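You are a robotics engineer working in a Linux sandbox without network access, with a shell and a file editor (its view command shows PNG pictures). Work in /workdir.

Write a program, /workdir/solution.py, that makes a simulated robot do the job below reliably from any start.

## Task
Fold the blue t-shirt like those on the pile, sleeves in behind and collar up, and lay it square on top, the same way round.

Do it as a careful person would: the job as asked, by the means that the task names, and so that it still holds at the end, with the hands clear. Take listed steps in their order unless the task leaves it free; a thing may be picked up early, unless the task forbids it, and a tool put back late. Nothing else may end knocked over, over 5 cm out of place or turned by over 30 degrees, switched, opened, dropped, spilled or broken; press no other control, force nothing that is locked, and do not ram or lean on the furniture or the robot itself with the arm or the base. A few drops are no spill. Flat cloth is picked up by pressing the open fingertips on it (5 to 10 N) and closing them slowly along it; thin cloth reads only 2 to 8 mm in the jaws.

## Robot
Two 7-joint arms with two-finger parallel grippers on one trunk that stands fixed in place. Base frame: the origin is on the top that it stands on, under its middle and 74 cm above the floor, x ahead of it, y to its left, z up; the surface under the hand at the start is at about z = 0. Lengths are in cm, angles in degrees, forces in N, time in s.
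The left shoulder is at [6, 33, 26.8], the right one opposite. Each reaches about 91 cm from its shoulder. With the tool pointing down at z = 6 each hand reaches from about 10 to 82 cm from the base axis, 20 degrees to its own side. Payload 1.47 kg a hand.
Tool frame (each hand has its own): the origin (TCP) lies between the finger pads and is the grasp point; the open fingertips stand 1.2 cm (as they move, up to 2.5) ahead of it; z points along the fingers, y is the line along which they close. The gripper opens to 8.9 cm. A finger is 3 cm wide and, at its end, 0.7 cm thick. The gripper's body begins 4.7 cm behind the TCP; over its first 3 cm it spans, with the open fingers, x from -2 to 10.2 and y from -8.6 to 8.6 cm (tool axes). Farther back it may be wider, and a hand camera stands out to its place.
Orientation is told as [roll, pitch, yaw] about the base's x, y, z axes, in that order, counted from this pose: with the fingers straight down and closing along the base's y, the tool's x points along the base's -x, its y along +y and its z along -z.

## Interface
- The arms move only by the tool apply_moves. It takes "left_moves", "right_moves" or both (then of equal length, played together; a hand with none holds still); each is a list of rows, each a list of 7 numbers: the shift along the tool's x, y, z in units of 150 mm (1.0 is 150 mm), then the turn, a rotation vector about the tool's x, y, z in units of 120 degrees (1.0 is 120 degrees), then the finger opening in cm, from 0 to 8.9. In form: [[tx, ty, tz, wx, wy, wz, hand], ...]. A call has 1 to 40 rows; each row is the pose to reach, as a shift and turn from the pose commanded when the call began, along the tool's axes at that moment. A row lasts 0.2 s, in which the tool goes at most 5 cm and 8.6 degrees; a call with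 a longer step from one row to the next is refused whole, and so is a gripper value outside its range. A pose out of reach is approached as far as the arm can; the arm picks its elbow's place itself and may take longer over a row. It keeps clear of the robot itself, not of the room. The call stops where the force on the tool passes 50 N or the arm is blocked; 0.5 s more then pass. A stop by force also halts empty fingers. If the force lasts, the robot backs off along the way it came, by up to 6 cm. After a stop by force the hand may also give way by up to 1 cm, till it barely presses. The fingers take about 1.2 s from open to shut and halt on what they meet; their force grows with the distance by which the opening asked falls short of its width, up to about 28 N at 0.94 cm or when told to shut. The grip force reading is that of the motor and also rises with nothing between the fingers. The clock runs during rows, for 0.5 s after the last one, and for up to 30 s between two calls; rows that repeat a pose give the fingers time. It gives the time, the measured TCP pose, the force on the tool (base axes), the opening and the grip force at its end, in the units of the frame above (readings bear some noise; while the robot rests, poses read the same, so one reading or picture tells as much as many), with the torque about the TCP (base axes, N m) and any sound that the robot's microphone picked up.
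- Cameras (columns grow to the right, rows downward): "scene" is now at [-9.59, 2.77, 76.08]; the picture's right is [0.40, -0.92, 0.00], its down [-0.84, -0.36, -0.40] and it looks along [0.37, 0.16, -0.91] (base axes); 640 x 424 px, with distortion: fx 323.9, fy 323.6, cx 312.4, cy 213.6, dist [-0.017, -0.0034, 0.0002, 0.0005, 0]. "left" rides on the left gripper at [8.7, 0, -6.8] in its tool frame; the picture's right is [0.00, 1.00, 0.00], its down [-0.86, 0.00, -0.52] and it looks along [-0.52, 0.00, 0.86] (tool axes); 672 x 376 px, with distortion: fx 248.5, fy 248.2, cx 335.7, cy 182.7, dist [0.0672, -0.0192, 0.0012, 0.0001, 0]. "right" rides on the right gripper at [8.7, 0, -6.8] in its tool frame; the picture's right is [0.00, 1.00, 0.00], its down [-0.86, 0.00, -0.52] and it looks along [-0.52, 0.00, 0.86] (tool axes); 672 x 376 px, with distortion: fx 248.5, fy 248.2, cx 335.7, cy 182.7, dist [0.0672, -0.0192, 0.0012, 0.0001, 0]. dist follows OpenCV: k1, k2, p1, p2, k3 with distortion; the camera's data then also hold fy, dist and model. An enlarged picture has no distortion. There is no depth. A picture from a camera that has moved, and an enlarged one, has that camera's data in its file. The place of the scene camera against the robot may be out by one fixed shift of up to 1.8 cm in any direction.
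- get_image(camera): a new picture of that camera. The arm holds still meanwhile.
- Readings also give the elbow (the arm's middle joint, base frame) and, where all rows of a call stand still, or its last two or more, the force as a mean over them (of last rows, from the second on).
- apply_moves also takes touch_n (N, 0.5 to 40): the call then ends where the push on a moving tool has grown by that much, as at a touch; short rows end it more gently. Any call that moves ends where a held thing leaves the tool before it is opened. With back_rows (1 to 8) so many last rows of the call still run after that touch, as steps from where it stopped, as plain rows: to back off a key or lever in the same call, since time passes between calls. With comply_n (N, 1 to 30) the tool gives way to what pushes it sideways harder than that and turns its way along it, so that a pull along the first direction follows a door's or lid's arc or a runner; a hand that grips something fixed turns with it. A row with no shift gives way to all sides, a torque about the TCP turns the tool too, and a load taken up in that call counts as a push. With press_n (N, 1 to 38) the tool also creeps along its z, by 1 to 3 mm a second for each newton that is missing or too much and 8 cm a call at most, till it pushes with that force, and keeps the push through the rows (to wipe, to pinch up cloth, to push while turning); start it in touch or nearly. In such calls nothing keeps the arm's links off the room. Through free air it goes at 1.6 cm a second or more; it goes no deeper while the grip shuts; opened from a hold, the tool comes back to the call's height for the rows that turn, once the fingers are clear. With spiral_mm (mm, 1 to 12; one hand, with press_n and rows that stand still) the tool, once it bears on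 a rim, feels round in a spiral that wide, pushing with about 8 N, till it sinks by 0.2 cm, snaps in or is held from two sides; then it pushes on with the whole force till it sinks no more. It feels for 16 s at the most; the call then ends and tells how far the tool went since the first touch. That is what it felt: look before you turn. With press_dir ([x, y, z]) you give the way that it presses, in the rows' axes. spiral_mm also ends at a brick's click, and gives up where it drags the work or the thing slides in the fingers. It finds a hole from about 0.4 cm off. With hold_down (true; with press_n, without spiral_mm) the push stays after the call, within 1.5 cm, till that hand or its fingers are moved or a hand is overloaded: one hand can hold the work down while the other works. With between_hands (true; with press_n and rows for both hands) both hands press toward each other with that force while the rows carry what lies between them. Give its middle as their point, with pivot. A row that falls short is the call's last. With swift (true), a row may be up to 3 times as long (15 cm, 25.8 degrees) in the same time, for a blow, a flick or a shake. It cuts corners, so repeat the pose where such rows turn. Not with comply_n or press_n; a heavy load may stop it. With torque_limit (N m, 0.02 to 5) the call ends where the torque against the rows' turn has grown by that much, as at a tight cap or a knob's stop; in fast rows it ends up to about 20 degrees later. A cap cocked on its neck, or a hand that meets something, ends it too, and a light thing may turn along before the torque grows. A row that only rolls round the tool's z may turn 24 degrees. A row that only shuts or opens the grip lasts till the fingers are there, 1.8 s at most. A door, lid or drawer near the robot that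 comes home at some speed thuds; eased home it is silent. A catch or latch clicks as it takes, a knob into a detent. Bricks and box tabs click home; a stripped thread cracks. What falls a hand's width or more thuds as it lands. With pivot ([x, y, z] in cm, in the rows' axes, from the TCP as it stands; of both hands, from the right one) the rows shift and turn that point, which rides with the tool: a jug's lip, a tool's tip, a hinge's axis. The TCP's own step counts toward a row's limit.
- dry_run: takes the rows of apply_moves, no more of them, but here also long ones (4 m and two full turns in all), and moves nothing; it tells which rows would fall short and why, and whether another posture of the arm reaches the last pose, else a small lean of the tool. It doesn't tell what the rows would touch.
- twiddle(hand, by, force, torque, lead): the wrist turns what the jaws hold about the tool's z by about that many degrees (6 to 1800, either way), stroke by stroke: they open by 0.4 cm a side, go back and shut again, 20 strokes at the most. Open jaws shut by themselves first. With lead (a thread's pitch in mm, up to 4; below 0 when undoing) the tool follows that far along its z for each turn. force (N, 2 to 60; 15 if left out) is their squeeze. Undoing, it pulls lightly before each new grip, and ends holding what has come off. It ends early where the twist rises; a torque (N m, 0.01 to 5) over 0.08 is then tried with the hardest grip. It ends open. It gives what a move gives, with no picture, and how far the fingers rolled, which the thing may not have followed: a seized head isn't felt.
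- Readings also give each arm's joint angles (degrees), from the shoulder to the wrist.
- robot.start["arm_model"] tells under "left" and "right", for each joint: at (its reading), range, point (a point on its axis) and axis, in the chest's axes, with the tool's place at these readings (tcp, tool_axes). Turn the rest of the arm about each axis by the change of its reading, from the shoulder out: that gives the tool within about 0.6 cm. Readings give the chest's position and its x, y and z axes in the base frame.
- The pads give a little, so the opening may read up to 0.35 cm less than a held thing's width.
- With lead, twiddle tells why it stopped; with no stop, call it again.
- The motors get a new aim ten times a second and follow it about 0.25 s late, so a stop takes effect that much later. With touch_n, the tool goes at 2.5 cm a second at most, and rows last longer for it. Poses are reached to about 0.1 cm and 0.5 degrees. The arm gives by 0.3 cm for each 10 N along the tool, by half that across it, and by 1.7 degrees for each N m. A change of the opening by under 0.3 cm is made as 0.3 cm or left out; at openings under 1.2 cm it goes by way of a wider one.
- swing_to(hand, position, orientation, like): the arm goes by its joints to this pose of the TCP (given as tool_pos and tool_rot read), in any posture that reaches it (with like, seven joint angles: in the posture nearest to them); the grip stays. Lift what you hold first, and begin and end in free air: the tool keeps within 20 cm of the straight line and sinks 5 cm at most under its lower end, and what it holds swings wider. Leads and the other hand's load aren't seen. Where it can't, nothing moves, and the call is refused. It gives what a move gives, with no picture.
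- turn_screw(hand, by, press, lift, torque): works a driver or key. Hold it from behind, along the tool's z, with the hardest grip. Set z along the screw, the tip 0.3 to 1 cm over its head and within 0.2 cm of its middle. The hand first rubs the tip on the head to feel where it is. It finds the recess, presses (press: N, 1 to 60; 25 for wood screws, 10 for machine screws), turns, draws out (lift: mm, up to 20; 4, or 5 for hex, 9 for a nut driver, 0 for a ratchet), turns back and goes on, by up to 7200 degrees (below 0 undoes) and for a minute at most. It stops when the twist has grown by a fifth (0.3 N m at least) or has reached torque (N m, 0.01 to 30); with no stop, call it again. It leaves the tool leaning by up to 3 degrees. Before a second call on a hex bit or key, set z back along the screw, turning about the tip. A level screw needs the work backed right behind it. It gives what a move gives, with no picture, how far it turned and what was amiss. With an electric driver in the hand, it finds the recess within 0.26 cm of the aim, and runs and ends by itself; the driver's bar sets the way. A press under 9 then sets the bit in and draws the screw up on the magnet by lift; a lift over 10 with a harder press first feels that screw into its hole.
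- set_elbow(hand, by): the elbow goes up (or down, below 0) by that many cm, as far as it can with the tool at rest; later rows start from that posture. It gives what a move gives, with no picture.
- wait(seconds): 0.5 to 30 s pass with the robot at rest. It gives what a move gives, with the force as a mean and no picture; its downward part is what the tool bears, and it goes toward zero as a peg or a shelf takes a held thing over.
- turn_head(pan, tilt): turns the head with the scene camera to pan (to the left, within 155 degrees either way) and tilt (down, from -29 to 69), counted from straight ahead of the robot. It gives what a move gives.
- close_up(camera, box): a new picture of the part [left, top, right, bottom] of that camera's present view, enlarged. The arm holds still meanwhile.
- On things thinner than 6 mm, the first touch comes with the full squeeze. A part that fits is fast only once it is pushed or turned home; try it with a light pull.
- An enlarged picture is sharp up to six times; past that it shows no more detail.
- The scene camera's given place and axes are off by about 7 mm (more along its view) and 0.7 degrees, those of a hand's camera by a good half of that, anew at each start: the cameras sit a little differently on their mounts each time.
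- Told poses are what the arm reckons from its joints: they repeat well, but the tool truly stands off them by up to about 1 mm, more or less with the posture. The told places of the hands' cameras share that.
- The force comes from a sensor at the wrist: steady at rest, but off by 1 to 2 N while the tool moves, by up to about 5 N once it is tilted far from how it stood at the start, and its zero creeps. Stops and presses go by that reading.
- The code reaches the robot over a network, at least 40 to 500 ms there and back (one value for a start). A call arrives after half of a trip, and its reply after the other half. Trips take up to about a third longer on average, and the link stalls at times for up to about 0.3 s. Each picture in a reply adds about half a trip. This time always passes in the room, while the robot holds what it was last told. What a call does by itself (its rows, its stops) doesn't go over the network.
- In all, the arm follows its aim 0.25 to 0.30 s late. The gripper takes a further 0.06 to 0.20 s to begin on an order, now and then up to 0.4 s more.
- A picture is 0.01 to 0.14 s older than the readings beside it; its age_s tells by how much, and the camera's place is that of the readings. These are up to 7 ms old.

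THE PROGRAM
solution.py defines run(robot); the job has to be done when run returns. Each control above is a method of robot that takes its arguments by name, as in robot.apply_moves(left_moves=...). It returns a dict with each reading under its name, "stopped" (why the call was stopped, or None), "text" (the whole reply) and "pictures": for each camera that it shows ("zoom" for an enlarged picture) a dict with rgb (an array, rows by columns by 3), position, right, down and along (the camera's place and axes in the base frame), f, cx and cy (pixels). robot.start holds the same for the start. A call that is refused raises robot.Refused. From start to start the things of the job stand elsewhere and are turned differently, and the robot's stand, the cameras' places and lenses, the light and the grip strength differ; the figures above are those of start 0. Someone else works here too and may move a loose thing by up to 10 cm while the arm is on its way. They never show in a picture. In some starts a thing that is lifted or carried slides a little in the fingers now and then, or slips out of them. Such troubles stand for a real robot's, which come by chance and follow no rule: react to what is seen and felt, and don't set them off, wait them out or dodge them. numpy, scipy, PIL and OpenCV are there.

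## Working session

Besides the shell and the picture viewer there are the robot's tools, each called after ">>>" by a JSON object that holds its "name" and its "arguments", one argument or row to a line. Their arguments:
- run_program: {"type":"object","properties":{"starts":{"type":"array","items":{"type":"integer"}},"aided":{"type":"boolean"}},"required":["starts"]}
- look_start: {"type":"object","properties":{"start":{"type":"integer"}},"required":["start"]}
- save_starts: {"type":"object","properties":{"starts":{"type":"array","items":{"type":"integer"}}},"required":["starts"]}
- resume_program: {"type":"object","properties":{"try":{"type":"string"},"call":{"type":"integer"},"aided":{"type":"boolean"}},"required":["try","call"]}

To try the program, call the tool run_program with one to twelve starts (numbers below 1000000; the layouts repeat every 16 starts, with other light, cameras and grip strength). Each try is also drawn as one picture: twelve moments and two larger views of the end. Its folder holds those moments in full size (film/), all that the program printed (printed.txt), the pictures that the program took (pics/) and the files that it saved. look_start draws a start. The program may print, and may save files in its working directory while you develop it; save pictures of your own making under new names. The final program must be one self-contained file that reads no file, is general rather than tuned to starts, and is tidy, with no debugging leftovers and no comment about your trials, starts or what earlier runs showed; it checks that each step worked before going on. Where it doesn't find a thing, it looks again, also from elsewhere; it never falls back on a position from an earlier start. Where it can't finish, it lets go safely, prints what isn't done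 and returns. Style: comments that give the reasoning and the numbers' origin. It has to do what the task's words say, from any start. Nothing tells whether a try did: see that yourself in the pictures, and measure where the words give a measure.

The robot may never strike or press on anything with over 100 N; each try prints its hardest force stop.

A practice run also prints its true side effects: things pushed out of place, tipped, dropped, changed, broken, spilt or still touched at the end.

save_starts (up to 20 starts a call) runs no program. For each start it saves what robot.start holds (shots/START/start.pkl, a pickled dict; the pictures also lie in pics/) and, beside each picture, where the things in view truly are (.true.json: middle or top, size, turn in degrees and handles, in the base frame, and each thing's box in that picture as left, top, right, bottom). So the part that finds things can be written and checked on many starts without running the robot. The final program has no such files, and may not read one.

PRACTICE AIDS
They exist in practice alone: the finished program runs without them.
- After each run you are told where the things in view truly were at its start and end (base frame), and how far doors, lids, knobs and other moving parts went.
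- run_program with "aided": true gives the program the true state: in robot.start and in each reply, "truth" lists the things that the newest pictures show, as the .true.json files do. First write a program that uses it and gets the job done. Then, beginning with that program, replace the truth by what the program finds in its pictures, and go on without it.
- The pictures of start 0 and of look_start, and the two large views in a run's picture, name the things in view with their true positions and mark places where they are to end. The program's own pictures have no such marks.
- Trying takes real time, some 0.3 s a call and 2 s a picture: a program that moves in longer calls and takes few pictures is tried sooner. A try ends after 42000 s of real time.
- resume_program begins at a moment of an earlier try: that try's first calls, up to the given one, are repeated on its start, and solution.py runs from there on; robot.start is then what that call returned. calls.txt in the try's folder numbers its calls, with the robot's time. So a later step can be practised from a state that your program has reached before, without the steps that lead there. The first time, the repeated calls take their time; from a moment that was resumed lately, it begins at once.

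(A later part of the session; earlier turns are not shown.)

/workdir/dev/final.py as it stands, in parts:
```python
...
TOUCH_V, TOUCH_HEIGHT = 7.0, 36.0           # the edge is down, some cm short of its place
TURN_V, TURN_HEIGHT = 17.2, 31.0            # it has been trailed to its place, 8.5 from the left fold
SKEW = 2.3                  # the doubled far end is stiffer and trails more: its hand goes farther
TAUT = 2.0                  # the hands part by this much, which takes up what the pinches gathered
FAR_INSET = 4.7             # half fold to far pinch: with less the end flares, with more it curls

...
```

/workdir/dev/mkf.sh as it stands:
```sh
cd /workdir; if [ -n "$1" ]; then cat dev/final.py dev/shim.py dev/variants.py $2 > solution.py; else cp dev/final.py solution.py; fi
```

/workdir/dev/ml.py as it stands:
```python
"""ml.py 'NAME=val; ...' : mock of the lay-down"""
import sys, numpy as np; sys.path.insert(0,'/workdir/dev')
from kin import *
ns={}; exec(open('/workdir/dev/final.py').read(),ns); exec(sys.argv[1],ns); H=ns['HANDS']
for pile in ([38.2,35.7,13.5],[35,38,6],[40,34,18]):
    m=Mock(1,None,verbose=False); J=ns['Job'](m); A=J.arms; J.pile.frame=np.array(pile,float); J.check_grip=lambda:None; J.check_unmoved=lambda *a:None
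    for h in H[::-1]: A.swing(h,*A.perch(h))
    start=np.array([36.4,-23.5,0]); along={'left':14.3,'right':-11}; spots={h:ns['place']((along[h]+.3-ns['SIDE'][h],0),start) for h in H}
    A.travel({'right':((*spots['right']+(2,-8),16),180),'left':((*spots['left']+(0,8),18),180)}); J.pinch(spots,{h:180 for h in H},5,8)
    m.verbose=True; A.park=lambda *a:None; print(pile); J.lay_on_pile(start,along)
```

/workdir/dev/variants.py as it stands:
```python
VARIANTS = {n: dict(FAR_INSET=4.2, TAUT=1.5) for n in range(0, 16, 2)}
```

```bash
cd /workdir; rm -f /tmp/m.png; python3 dev/em.py 037; grep -h PRINT runs/037*/log.txt
```

```text
      left n/m/f | right n/m/f | far l/m/r | neck l/r
bare [ 14.3  14.0  13.7 -13.8 -13.6 -13.1  17.8  18.1  17.6 -17.1 -16.8]
96 [ 13.3  13.1  13.1 -14.3 -13.8 -13.5  17.5  17.2  18.3 -17.7 -17.2] corners FR FL NL NR [ 18.5 -12.6  17.3  10.4 -17.9  12.4 -14.6 -14.3] top 7.6
97 [ 13.9  13.4  13.2 -13.3 -13.6 -13.3  18.1  17.8  18.2 -17.6 -17.7] corners FR FL NL NR [ 17.5 -12.3  17.3  11.7 -16.7  13.1 -15.8 -13.0] top 8.2
98 [ 14.3  14.1  13.4 -14.8 -14.6 -14.7  17.8  17.6  17.8 -18.8 -18.8] corners FR FL NL NR [ 16.6 -13.5  17.2  12.2 -16.5  14.1 -15.8 -14.5] top 8.0
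99 [ 13.3  13.1  13.2 -14.2 -13.9 -13.5  19.3  19.4  18.1 -15.9 -15.4] corners FR FL NL NR [ 17.8 -11.9  19.3   9.5 -14.7  12.9 -12.6 -14.2] top 8.8
100 [ 14.3  13.8  13.4 -13.6 -13.7 -14.1  20.1  19.1  18.4 -17.8 -17.9] corners FR FL NL NR [ 18.5 -13.3  19.5  12.6 -15.9  13.9 -14.9 -14.1] top 7.2
101 [ 13.6  13.4  13.2 -13.9 -14.3 -14.4  19.8  19.6  19.9 -16.9 -16.6] corners FR FL NL NR [ 18.0 -13.0  19.0  12.1 -15.6  13.4 -14.9 -11.8] top 8.2
102 [ 13.8  13.8  13.4 -13.9 -13.8 -13.8  18.1  17.9  17.9 -18.5 -18.1] corners FR FL NL NR [ 17.8 -12.7  16.9  11.5 -18.2  12.4 -15.3 -14.1] top 9.0
103 [ 13.8  13.9  13.8 -14.5 -14.2 -13.7  18.4  18.4  18.7 -17.2 -17.4] corners FR FL NL NR [ 17.3 -12.2  17.0  13.1 -15.8  13.6 -15.2 -13.6] top 7.7
104 [ 13.6  13.2  13.4 -14.7 -14.1 -14.1  20.4  19.3  18.4 -16.7 -16.9] corners FR FL NL NR [ 17.5 -13.3  19.8  10.2 -14.5  13.6 -14.7 -14.3] top 7.7
105 [ 14.7  13.9  12.9 -13.3 -13.3 -13.8  19.3  18.7  17.9 -17.4 -17.7] corners FR FL NL NR [ 17.8 -13.9  18.4  11.1 -15.7  14.7 -16.2 -13.5] top 8.7
106 [ 13.2  13.2  13.4 -14.3 -14.1 -13.6  18.3  17.7  18.8 -18.4 -17.1] corners FR FL NL NR [ 18.7 -12.0  17.9  10.8 -16.8  13.2 -13.6 -14.1] top 7.5
107 [ 14.6  14.3  13.7 -14.3 -13.9 -14.3  18.6  18.4  18.1 -18.6 -18.8] corners FR FL NL NR [ 17.5 -12.7  17.3  13.5 -16.1  14.2 -16.0 -14.1] top 8.1
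mean [ 13.9  13.6  13.3 -14.1 -13.9 -13.9  18.8  18.4  18.4 -17.6 -17.5] 
sd   [0.5 0.4 0.2 0.5 0.3 0.4 0.9 0.8 0.6 0.8 0.9]
corners [ 17.8 -12.8  18.1  11.6 -16.2  13.5 -15.0 -13.8] [0.6 0.6 1.0 1.2 1.1 0.7 1.0 0.7]
```

View /tmp/m.png

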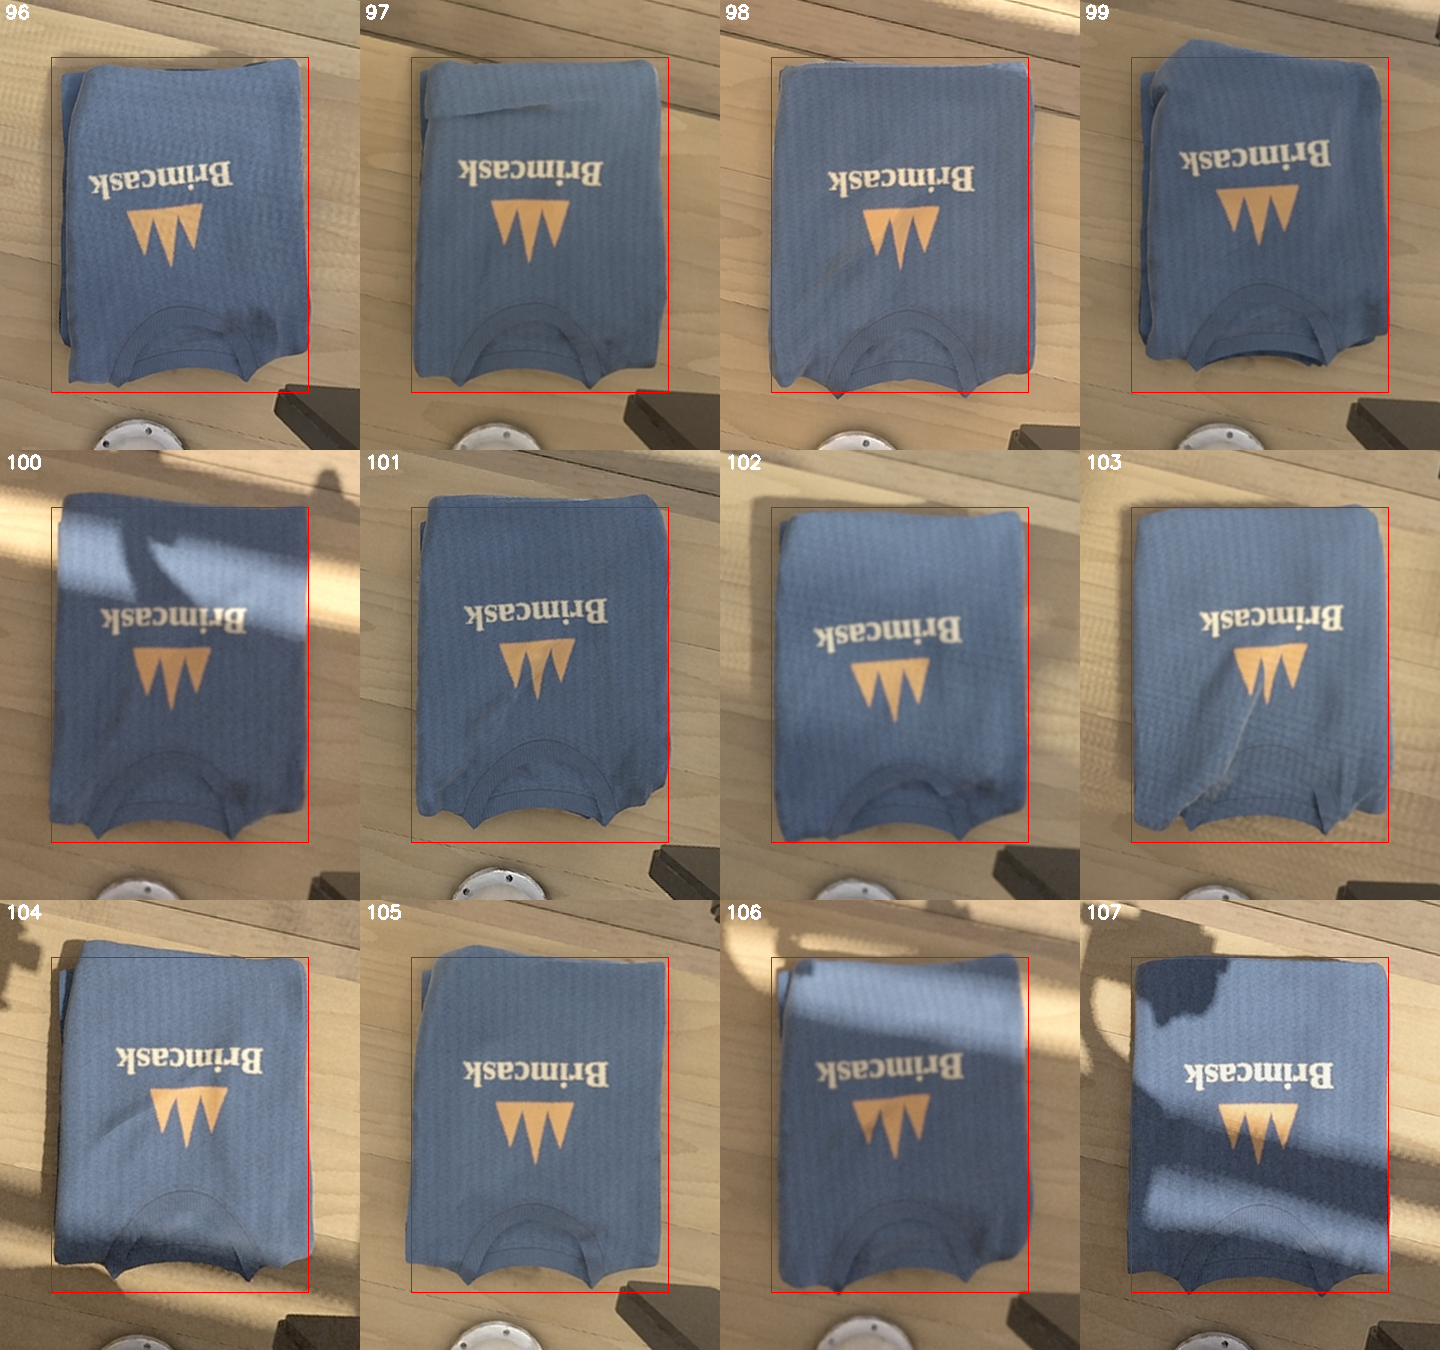

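```bash
cd /workdir; python3 - <<'EOF'
s=open('dev/final.py').read()
for a,b in (("TURN_V, TURN_HEIGHT = 17.2, 31.0","TURN_V, TURN_HEIGHT = 17.5, 32.0"),("SKEW = 2.3 ","SKEW = 2.8 "),("TAUT = 2.0 ","TAUT = 1.5 "),("FAR_INSET = 4.7 ","FAR_INSET = 4.0 ")):
    assert s.count(a)==1; s=s.replace(a,b)
open('dev/final.py','w').write(s)
EOF
echo "VARIANTS = {n: dict(FAR_INSET=3.3, TAUT=1.3) for n in range(0, 16, 2)}" > dev/variants.py; python3 dev/ml.py pass | head -3; sh dev/mkf.sh dev
```

```text
[38.2, 35.7, 13.5]
   mock call 8 left err=0 ang=0 ex=11 ey=57 j4=85 j4m=60 j6=103 j7=62 j5=17 gap=17 [48. 58. 38.]
   mock call 8 right err=0 ang=0 ex=-3 ey=22 j4=170 j4m=64 j6=67 j7=37 j5=81 gap=17 [24. 47. 37.]
```

>>> {"name": "run_program", "arguments": {
  "starts": [97,99,103,108,109,110,111,112,114,116,117,118],
  "aided": true
}}

```text
start 97: the program ran to its end; ended at 249 s after 95 calls; force stops 0; side effects: none; picture: runs/038_start97/film.png
truly, at the start (base frame, cm): blue t-shirt middle [27.6, -5.7, 0.8], its own corners (two of the hem, then the upper outer ends) [[46.4, -23.9, 1.6], [39.9, 11.5, 1.6], [10.1, 18.8, 0.3], [20.5, -20.8, 0.9]], the middle of its top edge [10.0, -12.7, 0.6], 55% lying open
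truly, at the end (base frame, cm): blue t-shirt middle [23.2, 58.6, 5.2], its own corners (two of the hem, then the upper outer ends) [[10.7, 57.0, 4.4], [17.9, 60.8, 4.5], [15.5, 53.6, 4.1], [16.3, 64.1, 5.6]], the middle of its top edge [3.6, 60.7, 4.1], 30% lying open

start 99: the program ran to its end; ended at 171 s after 79 calls; force stops 0; side effects: none; picture: runs/038_start99/film.png
truly, at the start (base frame, cm): blue t-shirt middle [30.1, -3.5, 0.8], its own corners (two of the hem, then the upper outer ends) [[51.4, -18.8, 1.6], [39.8, 15.4, 1.6], [9.2, 18.2, 0.3], [25.3, -19.4, 0.9]], the middle of its top edge [13.7, -13.0, 0.6], 55% lying open
truly, at the end (base frame, cm): blue t-shirt middle [39.2, 55.7, 5.0], its own corners (two of the hem, then the upper outer ends) [[25.7, 49.1, 5.0], [27.3, 57.3, 4.4], [29.4, 50.3, 4.0], [35.0, 60.5, 5.0]], the middle of its top edge [21.0, 56.4, 4.1], 29% lying open; folded blue t-shirt middle [36.8, 55.6, 2.9], turned 86.0 degrees

start 103: the program ran to its end; ended at 211 s after 95 calls; force stops 0; side effects: none; picture: runs/038_start103/film.png
truly, at the start (base frame, cm): blue t-shirt middle [32.0, 0.4, 0.8], its own corners (two of the hem, then the upper outer ends) [[50.0, -18.6, 1.6], [45.0, 17.1, 1.6], [15.6, 25.6, 0.3], [24.3, -14.4, 0.9]], the middle of its top edge [14.2, -5.9, 0.6], 55% lying open; folded blue t-shirt middle [29.6, 58.9, 2.9], turned 74.0 degrees; folded blue t-shirt middle [28.1, 58.2, 0.9], turned 72.0 degrees
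truly, at the end (base frame, cm): blue t-shirt middle [33.5, 59.2, 5.3], its own corners (two of the hem, then the upper outer ends) [[19.3, 58.1, 4.4], [30.0, 61.1, 4.9], [26.7, 54.4, 4.0], [26.0, 66.0, 4.7]], the middle of its top edge [14.1, 63.5, 4.1], 30% lying open

start 108: the program ran to its end; ended at 171 s after 79 calls; force stops 0; side effects: none; picture: runs/038_start108/film.png
truly, at the start (base frame, cm): blue t-shirt middle [33.2, 7.9, 0.8], its own corners (two of the hem, then the upper outer ends) [[51.7, -10.5, 1.6], [45.7, 25.0, 1.6], [16.0, 32.7, 0.3], [25.9, -7.0, 0.9]], the middle of its top edge [15.5, 1.2, 0.6], 55% lying open
truly, at the end (base frame, cm): blue t-shirt middle [33.3, 62.1, 5.1], its own corners (two of the hem, then the upper outer ends) [[23.4, 56.4, 4.7], [19.6, 64.9, 4.3], [25.7, 55.5, 4.0], [26.4, 65.5, 4.8]], the middle of its top edge [15.1, 59.0, 4.1], 29% lying open

start 109: the program ran to its end; ended at 180 s after 79 calls; force stops 0; side effects: none; picture: runs/038_start109/film.png
truly, at the start (base frame, cm): blue t-shirt middle [29.2, -1.8, 0.8], its own corners (two of the hem, then the upper outer ends) [[45.9, -22.0, 1.6], [43.3, 14.0, 1.6], [14.4, 24.5, 0.3], [20.5, -16.0, 0.9]], the middle of its top edge [10.9, -6.9, 0.6], 55% lying open
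truly, at the end (base frame, cm): blue t-shirt middle [38.0, 53.4, 4.9], its own corners (two of the hem, then the upper outer ends) [[26.1, 46.4, 4.1], [26.9, 54.3, 4.4], [29.7, 45.6, 4.0], [32.6, 57.0, 4.9]], the middle of its top edge [19.4, 51.5, 4.1], 30% lying open; folded blue t-shirt middle [36.5, 53.0, 2.9], turned 97.0 degrees; folded blue t-shirt middle [35.1, 52.0, 0.9], turned 96.0 degrees

start 110: the program ran to its end; ended at 179 s after 81 calls; force stops 0; side effects: none; picture: runs/038_start110/film.png
truly, at the start (base frame, cm): blue t-shirt middle [31.8, 17.0, 0.8], its own corners (two of the hem, then the upper outer ends) [[48.0, -3.5, 1.6], [46.3, 32.5, 1.6], [17.7, 43.7, 0.3], [22.8, 3.0, 0.9]], the middle of its top edge [13.4, 12.4, 0.6], 55% lying open; folded blue t-shirt middle [27.2, 70.3, 2.9], turned 112.0 degrees; folded blue t-shirt middle [26.2, 70.0, 0.9], turned 109.0 degrees
truly, at the end (base frame, cm): blue t-shirt middle [28.8, 71.7, 5.1], its own corners (two of the hem, then the upper outer ends) [[22.1, 62.3, 5.5], [16.2, 70.6, 4.3], [25.0, 64.0, 4.1], [33.7, 61.5, 4.8]], the middle of its top edge [10.8, 65.9, 4.1], 30% lying open

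start 111: the program ran to its end; ended at 178 s after 81 calls; force stops 0; side effects: none; picture: runs/038_start111/film.png
truly, at the start (base frame, cm): blue t-shirt middle [35.0, 10.7, 0.8], its own corners (two of the hem, then the upper outer ends) [[51.3, -9.8, 1.6], [49.4, 26.2, 1.6], [20.8, 37.3, 0.3], [26.0, -3.3, 0.9]], the middle of its top edge [16.7, 6.1, 0.6], 55% lying open
truly, at the end (base frame, cm): blue t-shirt middle [38.1, 67.2, 5.1], its own corners (two of the hem, then the upper outer ends) [[31.0, 57.7, 5.4], [27.2, 69.0, 4.3], [29.8, 61.3, 4.0], [32.4, 71.3, 4.9]], the middle of its top edge [19.7, 70.2, 4.1], 29% lying open

start 112: the program ran to its end; ended at 221 s after 97 calls; force stops 0; side effects: none; picture: runs/038_start112/film.png
truly, at the start (base frame, cm): blue t-shirt middle [29.4, 14.8, 0.8], its own corners (two of the hem, then the upper outer ends) [[41.3, -8.5, 1.6], [46.5, 27.2, 1.6], [20.7, 43.6, 0.3], [17.8, 2.8, 0.9]], the middle of its top edge [10.5, 13.8, 0.6], 55% lying open; folded blue t-shirt middle [26.3, 74.7, 2.9], turned 74.0 degrees; folded blue t-shirt middle [24.9, 74.0, 0.9], turned 71.0 degrees
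truly, at the end (base frame, cm): blue t-shirt middle [28.0, 74.4, 5.0], its own corners (two of the hem, then the upper outer ends) [[13.9, 72.2, 4.2], [16.5, 81.5, 4.3], [17.5, 72.5, 4.0], [24.4, 80.5, 5.1]], the middle of its top edge [10.1, 78.2, 4.1], 30% lying open

start 114: the program ran to its end; ended at 225 s after 95 calls; force stops 0; side effects: none; picture: runs/038_start114/film.png
truly, at the start (base frame, cm): blue t-shirt middle [31.8, 4.5, 0.8], its own corners (two of the hem, then the upper outer ends) [[49.5, -14.8, 1.6], [45.1, 21.0, 1.6], [15.7, 30.0, 0.3], [23.8, -10.1, 0.9]], the middle of its top edge [13.8, -1.4, 0.6], 55% lying open; folded blue t-shirt middle [23.0, 59.2, 2.9], turned 85.0 degrees
truly, at the end (base frame, cm): blue t-shirt middle [25.2, 59.5, 5.0], its own corners (two of the hem, then the upper outer ends) [[13.3, 57.3, 4.1], [13.1, 65.5, 4.4], [15.6, 54.3, 4.0], [21.1, 65.0, 4.8]], the middle of its top edge [6.6, 60.4, 4.1], 30% lying open

start 116: the program ran to its end; ended at 170 s after 79 calls; force stops 0; side effects: none; picture: runs/038_start116/film.png
truly, at the start (base frame, cm): blue t-shirt middle [33.6, 11.5, 0.8], its own corners (two of the hem, then the upper outer ends) [[52.2, -6.9, 1.6], [46.1, 28.6, 1.6], [16.4, 36.3, 0.3], [26.3, -3.4, 0.9]], the middle of its top edge [15.9, 4.8, 0.6], 55% lying open; folded blue t-shirt middle [31.3, 64.1, 2.9], turned 95.0 degrees; folded blue t-shirt middle [29.8, 63.0, 0.9], turned 93.0 degrees
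truly, at the end (base frame, cm): blue t-shirt middle [32.9, 64.2, 5.2], its own corners (two of the hem, then the upper outer ends) [[24.0, 53.4, 5.4], [21.8, 63.1, 4.1], [27.0, 57.6, 4.7], [34.5, 54.7, 4.9]], the middle of its top edge [14.8, 63.3, 4.1], 29% lying open

start 117: the program ran to its end; ended at 179 s after 79 calls; force stops 0; side effects: none; picture: runs/038_start117/film.png
truly, at the start (base frame, cm): blue t-shirt middle [33.3, 12.5, 0.8], its own corners (two of the hem, then the upper outer ends) [[50.9, -6.9, 1.6], [46.6, 28.9, 1.6], [17.4, 38.1, 0.3], [25.2, -2.1, 0.9]], the middle of its top edge [15.3, 6.6, 0.6], 55% lying open; folded blue t-shirt middle [31.6, 62.3, 2.9], turned 85.0 degrees; folded blue t-shirt middle [29.9, 62.6, 0.9], turned 82.0 degrees
truly, at the end (base frame, cm): blue t-shirt middle [34.3, 62.9, 5.3], its own corners (two of the hem, then the upper outer ends) [[20.3, 54.4, 4.9], [24.5, 62.8, 5.3], [24.8, 57.1, 4.0], [28.9, 66.8, 5.7]], the middle of its top edge [16.1, 64.3, 4.1], 28% lying open

start 118: the program ran to its end; ended at 181 s after 79 calls; force stops 0; side effects: none; picture: runs/038_start118/film.png
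truly, at the start (base frame, cm): blue t-shirt middle [35.1, 8.6, 0.8], its own corners (two of the hem, then the upper outer ends) [[53.8, -9.8, 1.6], [47.5, 25.7, 1.6], [17.8, 33.2, 0.3], [27.9, -6.5, 0.9]], the middle of its top edge [17.5, 1.7, 0.6], 55% lying open; folded blue t-shirt middle [38.4, 62.0, 2.9], turned 94.0 degrees; folded blue t-shirt middle [36.9, 61.2, 0.9], turned 91.0 degrees
truly, at the end (base frame, cm): blue t-shirt middle [38.5, 61.3, 5.0], its own corners (two of the hem, then the upper outer ends) [[27.7, 53.6, 5.0], [25.0, 63.6, 4.4], [28.9, 55.3, 4.0], [33.6, 65.8, 4.9]], the middle of its top edge [20.2, 59.1, 4.1], 30% lying open
```

```bash
cd /workdir; rm -f /tmp/m.png; python3 dev/em.py 038; grep PRINT runs/038*/log.txt
```

```text
      left n/m/f | right n/m/f | far l/m/r | neck l/r
bare [ 14.1  13.9  13.7 -13.7 -13.4 -13.0  17.7  17.9  17.6 -17.4 -17.1]
97 [ 14.5  14.5  14.4 -13.8 -13.6 -13.7  19.5  18.8  18.6 -17.7 -18.2] corners FR FL NL NR [ 17.9 -13.1  18.7  13.4 -15.3  14.5 -15.9 -14.0] top 8.5
99 [ 13.8  13.5  13.4 -14.2 -13.6 -13.5  19.3  18.7  19.3 -17.3 -16.2] corners FR FL NL NR [ 19.2 -13.0  18.7  12.4 -15.8  14.2 -13.8 -14.3] top 7.6
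103 [ 14.1  14.5  14.6 -14.2 -13.7 -13.6  20.8  20.2  19.3 -17.3 -17.5] corners FR FL NL NR [ 18.1 -12.8  19.9  13.8 -14.7  13.5 -14.9 -13.9] top 8.5
108 [ 15.1  14.4  13.3 -13.5 -13.3 -13.6  17.5  17.6  18.1 -17.8 -17.7] corners FR FL NL NR [ 18.1 -13.1  17.1  12.9 -16.1  15.4 -15.5 -14.1] top 8.4
109 [ 14.5  13.9  13.6 -13.6 -13.7 -14.4  18.4  17.9  18.2 -18.3 -18.2] corners FR FL NL NR [ 18.1 -13.6  18.2  12.4 -16.6  14.9 -15.7 -13.1] top 7.8
110 [ 14.9  14.6  14.1 -14.3 -13.6 -13.9  19.9  18.9  18.2 -17.5 -17.7] corners FR FL NL NR [ 17.7 -13.5  19.5  12.1 -14.8  15.2 -14.6 -14.1] top 8.0
111 [ 13.6  13.8  14.1 -14.3 -14.4 -13.8  18.3  18.4  18.7 -18.2 -17.6] corners FR FL NL NR [ 18.6 -12.9  17.2  13.8 -16.0  13.2 -14.4 -13.8] top 8.0
112 [ 14.9  14.5  13.6 -14.2 -13.4 -13.6  17.9  17.3  17.8 -18.6 -17.8] corners FR FL NL NR [ 18.2 -12.6  17.7  12.3 -16.6  15.2 -14.9 -14.7] top 7.2
114 [ 14.6  14.2  13.8 -13.7 -13.4 -14.1  17.5  17.2  17.8 -18.4 -18.4] corners FR FL NL NR [ 18.1 -13.2  17.2  12.4 -16.9  14.7 -15.5 -14.4] top 7.4
116 [ 14.6  14.6  14.5 -14.6 -14.5 -14.1  18.5  17.8  16.9 -18.2 -18.1] corners FR FL NL NR [ 17.0 -12.9  17.8  13.5 -16.4  13.8 -14.4 -14.0] top 8.2
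117 [ 14.5  13.7  13.4 -13.9 -13.8 -13.9  17.5  17.3  17.4 -17.5 -17.2] corners FR FL NL NR [ 17.4 -13.6  16.2  13.1 -15.2  14.3 -14.8 -12.8] top 9.7
118 [ 14.7  14.2  14.1 -14.1 -13.8 -14.1  17.7  18.1  18.7 -18.9 -18.5] corners FR FL NL NR [ 18.4 -13.6  17.1  13.1 -17.0  14.4 -15.4 -14.2] top 7.4
mean [ 14.5  14.2  13.9 -14.0 -13.7 -13.9  18.6  18.2  18.3 -18.0 -17.7] 
sd   [0.4 0.4 0.4 0.3 0.4 0.2 1.0 0.8 0.7 0.5 0.6]
corners [ 18.1 -13.2  17.9  12.9 -15.9  14.4 -15.0 -13.9] [0.5 0.3 1.1 0.6 0.8 0.7 0.6 0.5]
```

View /tmp/m.png

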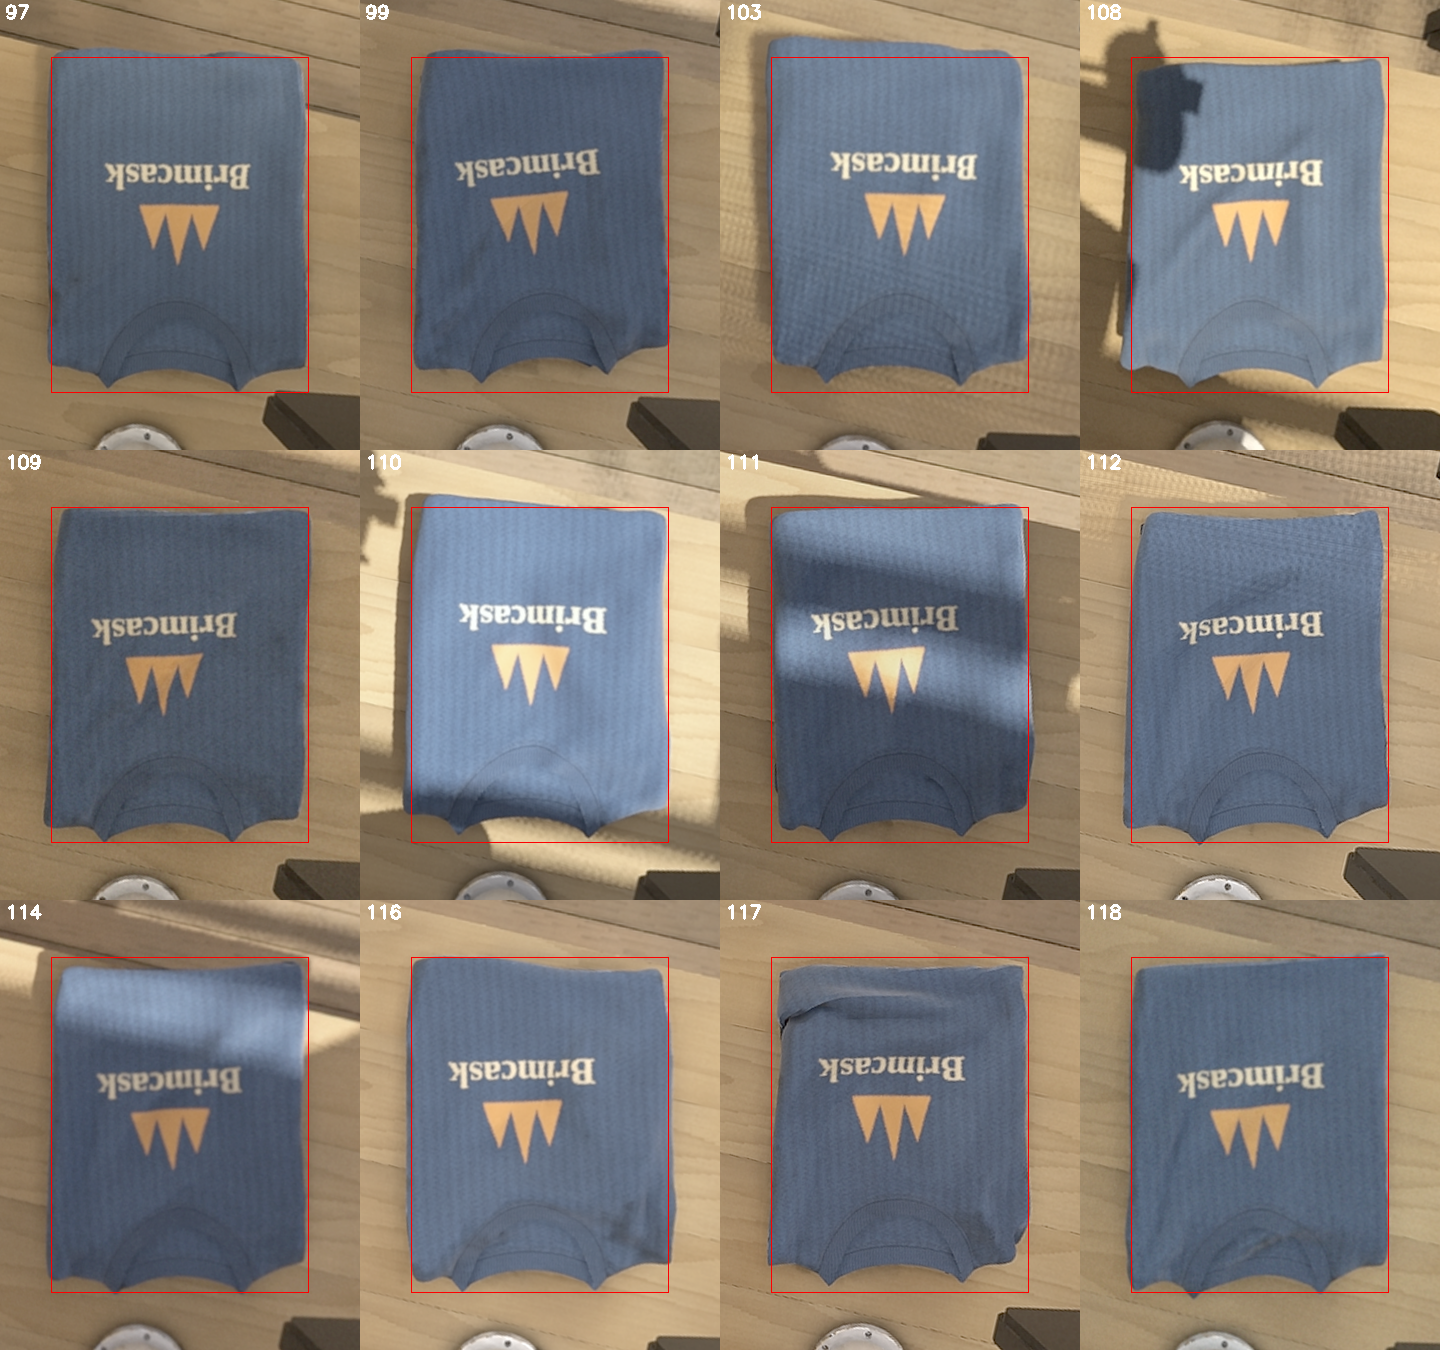

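```bash
cd /workdir; python3 - <<'EOF'
s=open('dev/final.py').read()
for a,b in (("TAUT = 1.5 ","TAUT = 1.3 "),("FAR_INSET = 4.0             # half fold to far pinch: with less the end flares, with more it curls","FAR_INSET = 3.3             # half fold to far pinch: a finger's width; more would curl into a pleat")):
    assert s.count(a)==1; s=s.replace(a,b)
open('dev/final.py','w').write(s)
EOF
echo "VARIANTS = {}" > dev/variants.py; sh dev/mkf.sh dev; python3 dev/replay.py 1 runs/038_start109; python3 dev/replay.py 1 runs/038_start109 v r | tail -1; rm -f log.txt; sh dev/mkf.sh; cp dev/final.py dev/final_039.py; md5sum solution.py; awk 'length>120' solution.py; sed -n 34,78p solution.py; sed -n '/def fold_sides/,/def free_hands/p' solution.py
```

```text
[] sim 140
[] sim 176
d76d50c6df3aaf731e2729cb9e7edf5c  solution.py
WRIST_BACK, WRIST_ASIDE = 25.0, 7.6         # the wrist's centre from the TCP, by the arm model
TIP = 2.4                                   # shut fingertips stand this far ahead of the TCP
OPEN = 8.9
DOWN = np.diag([-1.0, 1.0, -1.0])           # tool axes at orientation [0, 0, 0]
OUTWARD = {'left': 270.0, 'right': 90.0}    # yaws with the cameras outside, looking inward
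ACROSS = 180.0                              # yaw with the jaws closing along y, wrist in mid-range

# ------------------------------------------------------------------ the things

# The shirt's top edge, (u, v): shoulder, neck point, back of the neck, and the same again.
TOP_EDGE = [(5.0, -19), (1.7, -9.2), (0, -7.3), (1.5, -5), (2.2, 0), (1.5, 5), (0, 7.3), (1.7, 9.2), (5.0, 19)]
SHIRT_LENGTH = 65.8         # neck points to hem, less the 1.5 that the bend of a fold takes up
PILE_SIZE = np.array([35.0, 27.5])          # as the camera sees it
PILE_HALF = np.array([18.6, 14.3])          # as the fingers feel it
PILE_TOP = 3.9              # two shirts of 2 cm
FOLD = PILE_HALF[1]         # the side folds lie this far from the shirt's middle

# ------------------------------------------------------------------ the half fold

HEM_U = 6.8                 # where the hem has to end under the chest for a packet 36.3 long
HANG_X = 19.5               # the hem lands 5 beyond the hands, and so HEM_U from the middle of NECK_X

# The half-folded shirt lies where both hands reach its right fold line, and the pile is
# brought just clear of its left sleeve. Turned by 10 degrees, the pile's near end leaves the
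# right wrist room to pass the left upper arm.
SHIRT_Y = -9.0
NECK_X = (16.0, 20.5)       # nearer is too close to the right arm's foot, farther is off the table
WORK = np.array([37.5, 35.5, 10.0])

# ------------------------------------------------------------------ the side folds
# From the pinches, 37 cm of cloth hang down to the shirt's left edge: 28.5 for the top of the
# packet and its bend, 8.5 for the flap. Heights are above the pile, places are its v.
# An edge that is set down plumb may buckle to either side; one that trails always folds inward.
CARRY_HEIGHT = 39.0         # the edge swings clear and only the sleeve brushes the pile
TOUCH_V, TOUCH_HEIGHT = 7.0, 36.0           # the edge is down, some cm short of its place
TURN_V, TURN_HEIGHT = 17.5, 32.0            # it has been trailed to its place, 8.5 from the left fold
SKEW = 2.8                  # the doubled far end is stiffer and trails more: its hand goes farther
TAUT = 1.3                  # the hands part by this much, which takes up what the pinches gathered
FAR_INSET = 3.3             # half fold to far pinch: a finger's width; more would curl into a pleat


class Trouble(Exception):
    """A step did not work out."""


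    def fold_sides(self, shirt, collar):
        """Pinches the half-folded shirt at both ends of its right fold line and lays it on the pile."""
        arms = self.arms
        length = strip(shirt, collar, -FOLD).max()
        # The near pinch has to catch the hem under the chest too, or the lower half falls away.
        # Beyond u = 9 the collar would droop from it.
        hem_u = 2 * length - SHIRT_LENGTH
        near = max(np.clip(hem_u + 1.2, 7.5, 9.0) + 1.5 * ('hem' in self.repairs), nearest_pinch(collar))
        grip_u = {'right': near, 'left': max(length - FAR_INSET, near + 21)}    # any closer and the wrists meet
        spots = {hand: place((grip_u[hand], -FOLD), collar) for hand in HANDS}
        arms.travel({'right': ((*spots['right'] + (2, -8), 16), ACROSS),
                     'left': ((*spots['left'] + (0, 8), 18), ACROSS)})
        self.pinch(spots, {hand: ACROSS + collar[2] for hand in HANDS}, 5.0, 8.0)
        if arms.width('right') < 0.45 and 'hem' not in self.repairs:    # two plies read 0.4, four 0.5 to 0.8
            self.repairs.add('hem')
            raise Trouble('the near pinch missed the hem')
        self.check_unmoved(self.pile.frame[:2], 'pile')
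        # Where each pinch belongs along the pile. The half fold swells by 0.6 once it is doubled.
        along = {hand: grip_u[hand] - length / 2 - 0.3 + SIDE[hand] * TAUT / 2 for hand in HANDS}
        self.lay_on_pile(np.r_[place((length / 2, -FOLD), collar), collar[2]], along)

    def lay_on_pile(self, start, along):
        """Lifts the right fold line from the frame `start`, so that the right side and sleeve fall
        behind it. Going left over the pile lays the left side and sleeve down; coming back lays
        the chest over them and the right side under itself."""
        arms, pile = self.arms, self.pile.frame

        def both(frame, v, z, right_lean, left_lean=None, skew=0.0):
            """The right arm reaches the pile only with its fingers pointing to the left."""
            return {hand: held(hand, (*place((along[hand], v + skew * SIDE[hand] / 2), frame), z), ACROSS + frame[2],
                               None if lean is None else lean * unit(frame[2] + 90))
                    for hand, lean in (('right', right_lean), ('left', left_lean))}

        def on_the_way(part, y):
            return start[0] + part * (pile[0] - start[0]), y, start[2] + part * (pile[2] - start[2])

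        high = PILE_TOP + CARRY_HEIGHT
        arms.go(both(on_the_way(0.1, start[1] + 11), 0, 14, None), both(on_the_way(0.4, start[1] + 23), 0, 30, 25),
                both(on_the_way(0.8, 10), 0, high, 55), both(pile, -9, high + 1, 70),
                both(pile, TOUCH_V, PILE_TOP + TOUCH_HEIGHT, 70, -10),
                both(pile, TURN_V, PILE_TOP + TURN_HEIGHT, 65, -10, SKEW), smooth=5)
        self.check_grip()
        # Down till the whole flap lies, then back with 2 cm of slack, so as not to drag it. The right
        # fold bulges 1.5 beyond the fingertips, and a little more where the sleeve is under it.
        arms.go(both(pile, TURN_V - 1, PILE_TOP + 26.5, 60, -10, SKEW),
                both(pile, 2.0, PILE_TOP + 13.5, 48, 12, SKEW / 2),
                both(pile, -12.3, PILE_TOP + 1.7, 35, 35, -0.5), smooth=3)
        self.laid = True
        self.let_go(3.0)
        arms.park(['left'])     # the left arm first: it is in the right one's way
        arms.park()

    def free_hands(self):
```

>>> {"name": "run_program", "arguments": {
  "starts": [119,120,121,122,123,124,125,126,127,128,129,130]
}}

```text
start 119: the program ran to its end; ended at 207 s after 90 calls; force stops 0; side effects: none; picture: runs/039_start119/film.png
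truly, at the start (base frame, cm): blue t-shirt middle [32.0, 0.4, 0.8], its own corners (two of the hem, then the upper outer ends) [[50.0, -18.6, 1.6], [45.0, 17.1, 1.6], [15.6, 25.6, 0.3], [24.3, -14.4, 0.9]], the middle of its top edge [14.2, -5.9, 0.6], 55% lying open; folded blue t-shirt middle [29.6, 58.9, 2.9], turned 74.0 degrees; folded blue t-shirt middle [28.1, 58.2, 0.9], turned 72.0 degrees
truly, at the end (base frame, cm): blue t-shirt middle [31.5, 58.5, 5.0], its own corners (two of the hem, then the upper outer ends) [[19.8, 53.1, 5.3], [21.0, 62.1, 4.6], [21.3, 55.4, 4.0], [27.0, 63.4, 4.9]], the middle of its top edge [13.6, 62.7, 4.1], 30% lying open
The shirt lies folded on the pile.

start 120: the program ran to its end; ended at 214 s after 90 calls; force stops 0; side effects: none; picture: runs/039_start120/film.png
truly, at the start (base frame, cm): blue t-shirt middle [31.7, -3.1, 0.8], its own corners (two of the hem, then the upper outer ends) [[46.4, -24.8, 1.6], [47.3, 11.2, 1.6], [19.6, 24.4, 0.3], [21.7, -16.5, 0.9]], the middle of its top edge [13.1, -6.4, 0.6], 55% lying open
truly, at the end (base frame, cm): blue t-shirt middle [25.8, 59.1, 5.1], its own corners (two of the hem, then the upper outer ends) [[21.5, 45.1, 4.5], [15.1, 55.7, 4.3], [19.2, 50.9, 4.1], [22.7, 59.5, 5.4]], the middle of its top edge [8.4, 54.4, 4.1], 29% lying open
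The shirt lies folded on the pile.

start 121: the program ran to its end; ended at 105 s after 57 calls; force stops 0; side effects: none; picture: runs/039_start121/film.png
truly, at the start (base frame, cm): blue t-shirt middle [28.1, -3.6, 0.8], its own corners (two of the hem, then the upper outer ends) [[47.2, -21.6, 1.6], [40.2, 13.8, 1.6], [10.4, 20.7, 0.3], [21.2, -18.7, 0.9]], the middle of its top edge [10.6, -10.8, 0.6], 55% lying open
truly, at the end (base frame, cm): blue t-shirt middle [47.0, -7.9, 1.0], its own corners (two of the hem, then the upper outer ends) [[37.5, -36.7, 0.2], [29.8, 2.0, 0.2], [59.3, 11.8, 0.9], [32.5, -31.2, 1.2]], the middle of its top edge [32.7, 4.2, 2.3], 43% lying open; folded blue t-shirt middle [35.2, 56.5, 2.9], turned 95.0 degrees
Trouble: the shoulders do not lie flat.
Trouble: the shoulders do not lie flat.
Trouble: the shoulders do not lie flat.
Trouble: the shoulders do not lie flat.
Trouble: the shoulders do not lie flat.
Not done: the shirt is not folded and not on the pile.

start 122: the program ran to its end; ended at 192 s after 90 calls; force stops 0; side effects: none; picture: runs/039_start122/film.png
truly, at the start (base frame, cm): blue t-shirt middle [27.5, -4.9, 0.8], its own corners (two of the hem, then the upper outer ends) [[47.8, -21.4, 1.6], [38.3, 13.4, 1.6], [7.9, 18.0, 0.3], [21.7, -20.5, 0.9]], the middle of its top edge [10.6, -13.4, 0.6], 55% lying open
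truly, at the end (base frame, cm): blue t-shirt middle [29.7, 57.2, 5.2], its own corners (two of the hem, then the upper outer ends) [[18.2, 50.6, 5.3], [17.6, 58.0, 4.4], [20.5, 51.1, 4.0], [31.5, 53.9, 6.0]], the middle of its top edge [11.4, 56.0, 4.1], 29% lying open
The shirt lies folded on the pile.

start 123: the program ran to its end; ended at 211 s after 92 calls; force stops 0; side effects: none; picture: runs/039_start123/film.png
truly, at the start (base frame, cm): blue t-shirt middle [33.7, 19.1, 0.8], its own corners (two of the hem, then the upper outer ends) [[49.0, -2.1, 1.6], [48.8, 33.9, 1.6], [20.8, 46.3, 0.3], [24.1, 5.5, 0.9]], the middle of its top edge [15.2, 15.3, 0.6], 55% lying open; folded blue t-shirt middle [27.4, 75.0, 2.9], turned 75.0 degrees; folded blue t-shirt middle [25.9, 74.4, 0.9], turned 72.0 degrees
truly, at the end (base frame, cm): blue t-shirt middle [29.7, 74.8, 5.1], its own corners (two of the hem, then the upper outer ends) [[16.6, 72.6, 4.2], [18.8, 82.1, 4.4], [19.7, 72.3, 4.0], [25.9, 80.2, 4.8]], the middle of its top edge [11.9, 79.0, 4.1], 30% lying open
The shirt lies folded on the pile.

start 124: the program ran to its end; ended at 169 s after 74 calls; force stops 0; side effects: none; picture: runs/039_start124/film.png
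truly, at the start (base frame, cm): blue t-shirt middle [33.2, 7.9, 0.8], its own corners (two of the hem, then the upper outer ends) [[51.7, -10.5, 1.6], [45.7, 25.0, 1.6], [16.0, 32.7, 0.3], [25.9, -7.0, 0.9]], the middle of its top edge [15.5, 1.2, 0.6], 55% lying open; folded blue t-shirt middle [32.7, 61.2, 2.9], turned 100.0 degrees
truly, at the end (base frame, cm): blue t-shirt middle [34.3, 61.6, 5.1], its own corners (two of the hem, then the upper outer ends) [[23.1, 54.6, 4.3], [21.4, 63.4, 4.2], [29.6, 54.8, 4.1], [26.6, 65.1, 4.9]], the middle of its top edge [16.0, 58.9, 4.1], 29% lying open
The shirt lies folded on the pile.

start 125: the program ran to its end; ended at 171 s after 74 calls; force stops 0; side effects: none; picture: runs/039_start125/film.png
truly, at the start (base frame, cm): blue t-shirt middle [29.2, -1.8, 0.8], its own corners (two of the hem, then the upper outer ends) [[45.9, -22.0, 1.6], [43.3, 14.0, 1.6], [14.4, 24.5, 0.3], [20.5, -16.0, 0.9]], the middle of its top edge [10.9, -6.9, 0.6], 55% lying open
truly, at the end (base frame, cm): blue t-shirt middle [38.2, 53.9, 5.0], its own corners (two of the hem, then the upper outer ends) [[25.5, 40.2, 4.1], [28.9, 49.5, 4.4], [30.1, 46.5, 4.2], [33.5, 57.7, 4.9]], the middle of its top edge [20.7, 50.3, 4.1], 29% lying open; folded blue t-shirt middle [36.2, 53.3, 2.9], turned 98.0 degrees; folded blue t-shirt middle [34.8, 52.2, 0.9], turned 97.0 degrees
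The shirt lies folded on the pile.

start 126: the program ran to its end; ended at 164 s after 76 calls; force stops 0; side effects: none; picture: runs/039_start126/film.png
truly, at the start (base frame, cm): blue t-shirt middle [31.8, 17.0, 0.8], its own corners (two of the hem, then the upper outer ends) [[48.0, -3.5, 1.6], [46.3, 32.5, 1.6], [17.7, 43.7, 0.3], [22.8, 3.0, 0.9]], the middle of its top edge [13.4, 12.4, 0.6], 55% lying open; folded blue t-shirt middle [27.2, 70.3, 2.9], turned 112.0 degrees; folded blue t-shirt middle [26.2, 70.0, 0.9], turned 109.0 degrees
truly, at the end (base frame, cm): blue t-shirt middle [28.4, 71.5, 5.0], its own corners (two of the hem, then the upper outer ends) [[18.1, 62.0, 5.0], [16.0, 69.8, 4.9], [22.2, 63.5, 4.0], [21.7, 74.7, 4.9]], the middle of its top edge [11.7, 64.3, 4.1], 30% lying open
The shirt lies folded on the pile.

start 127: the program ran to its end; ended at 175 s after 76 calls; force stops 0; side effects: none; picture: runs/039_start127/film.png
truly, at the start (base frame, cm): blue t-shirt middle [35.0, 10.7, 0.8], its own corners (two of the hem, then the upper outer ends) [[51.3, -9.7, 1.6], [49.4, 26.2, 1.6], [20.8, 37.3, 0.3], [26.0, -3.3, 0.9]], the middle of its top edge [16.7, 6.1, 0.6], 55% lying open
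truly, at the end (base frame, cm): blue t-shirt middle [39.7, 67.7, 5.3], its own corners (two of the hem, then the upper outer ends) [[25.2, 62.4, 4.1], [30.8, 68.1, 4.5], [31.0, 61.3, 4.0], [34.2, 72.2, 5.9]], the middle of its top edge [21.3, 71.1, 4.1], 29% lying open
The shirt lies folded on the pile.

start 128: the program ran to its end; ended at 214 s after 92 calls; force stops 0; side effects: none; picture: runs/039_start128/film.png
truly, at the start (base frame, cm): blue t-shirt middle [29.4, 14.8, 0.8], its own corners (two of the hem, then the upper outer ends) [[41.3, -8.5, 1.6], [46.5, 27.2, 1.6], [20.7, 43.6, 0.3], [17.8, 2.8, 0.9]], the middle of its top edge [10.5, 13.8, 0.6], 55% lying open
truly, at the end (base frame, cm): blue t-shirt middle [27.6, 74.4, 5.0], its own corners (two of the hem, then the upper outer ends) [[16.6, 66.0, 5.7], [15.4, 79.8, 4.1], [18.5, 72.3, 4.0], [23.4, 80.0, 4.9]], the middle of its top edge [10.1, 77.9, 4.1], 29% lying open
The shirt lies folded on the pile.

start 129: the program ran to its end; ended at 198 s after 90 calls; force stops 0; side effects: none; picture: runs/039_start129/film.png
truly, at the start (base frame, cm): blue t-shirt middle [27.6, -5.7, 0.8], its own corners (two of the hem, then the upper outer ends) [[46.4, -23.9, 1.6], [39.9, 11.5, 1.6], [10.1, 18.8, 0.3], [20.5, -20.8, 0.9]], the middle of its top edge [10.0, -12.7, 0.6], 55% lying open
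truly, at the end (base frame, cm): blue t-shirt middle [22.2, 58.1, 5.0], its own corners (two of the hem, then the upper outer ends) [[8.1, 48.5, 5.0], [12.0, 58.4, 4.4], [16.7, 55.8, 4.9], [17.5, 63.1, 4.9]], the middle of its top edge [3.9, 59.8, 4.1], 29% lying open
The shirt lies folded on the pile.

start 130: the program ran to its end; ended at 204 s after 90 calls; force stops 0; side effects: none; picture: runs/039_start130/film.png
truly, at the start (base frame, cm): blue t-shirt middle [31.8, 4.5, 0.8], its own corners (two of the hem, then the upper outer ends) [[49.5, -14.8, 1.6], [45.1, 21.0, 1.6], [15.7, 30.0, 0.3], [23.8, -10.1, 0.9]], the middle of its top edge [13.8, -1.4, 0.6], 55% lying open; folded blue t-shirt middle [23.0, 59.2, 2.9], turned 85.0 degrees; folded blue t-shirt middle [21.3, 59.6, 0.9], turned 83.0 degrees
truly, at the end (base frame, cm): blue t-shirt middle [26.1, 59.3, 5.1], its own corners (two of the hem, then the upper outer ends) [[12.9, 56.7, 4.1], [15.8, 62.7, 4.5], [18.8, 54.2, 4.0], [21.4, 63.7, 5.9]], the middle of its top edge [7.2, 59.5, 4.1], 30% lying open
The shirt lies folded on the pile.
```

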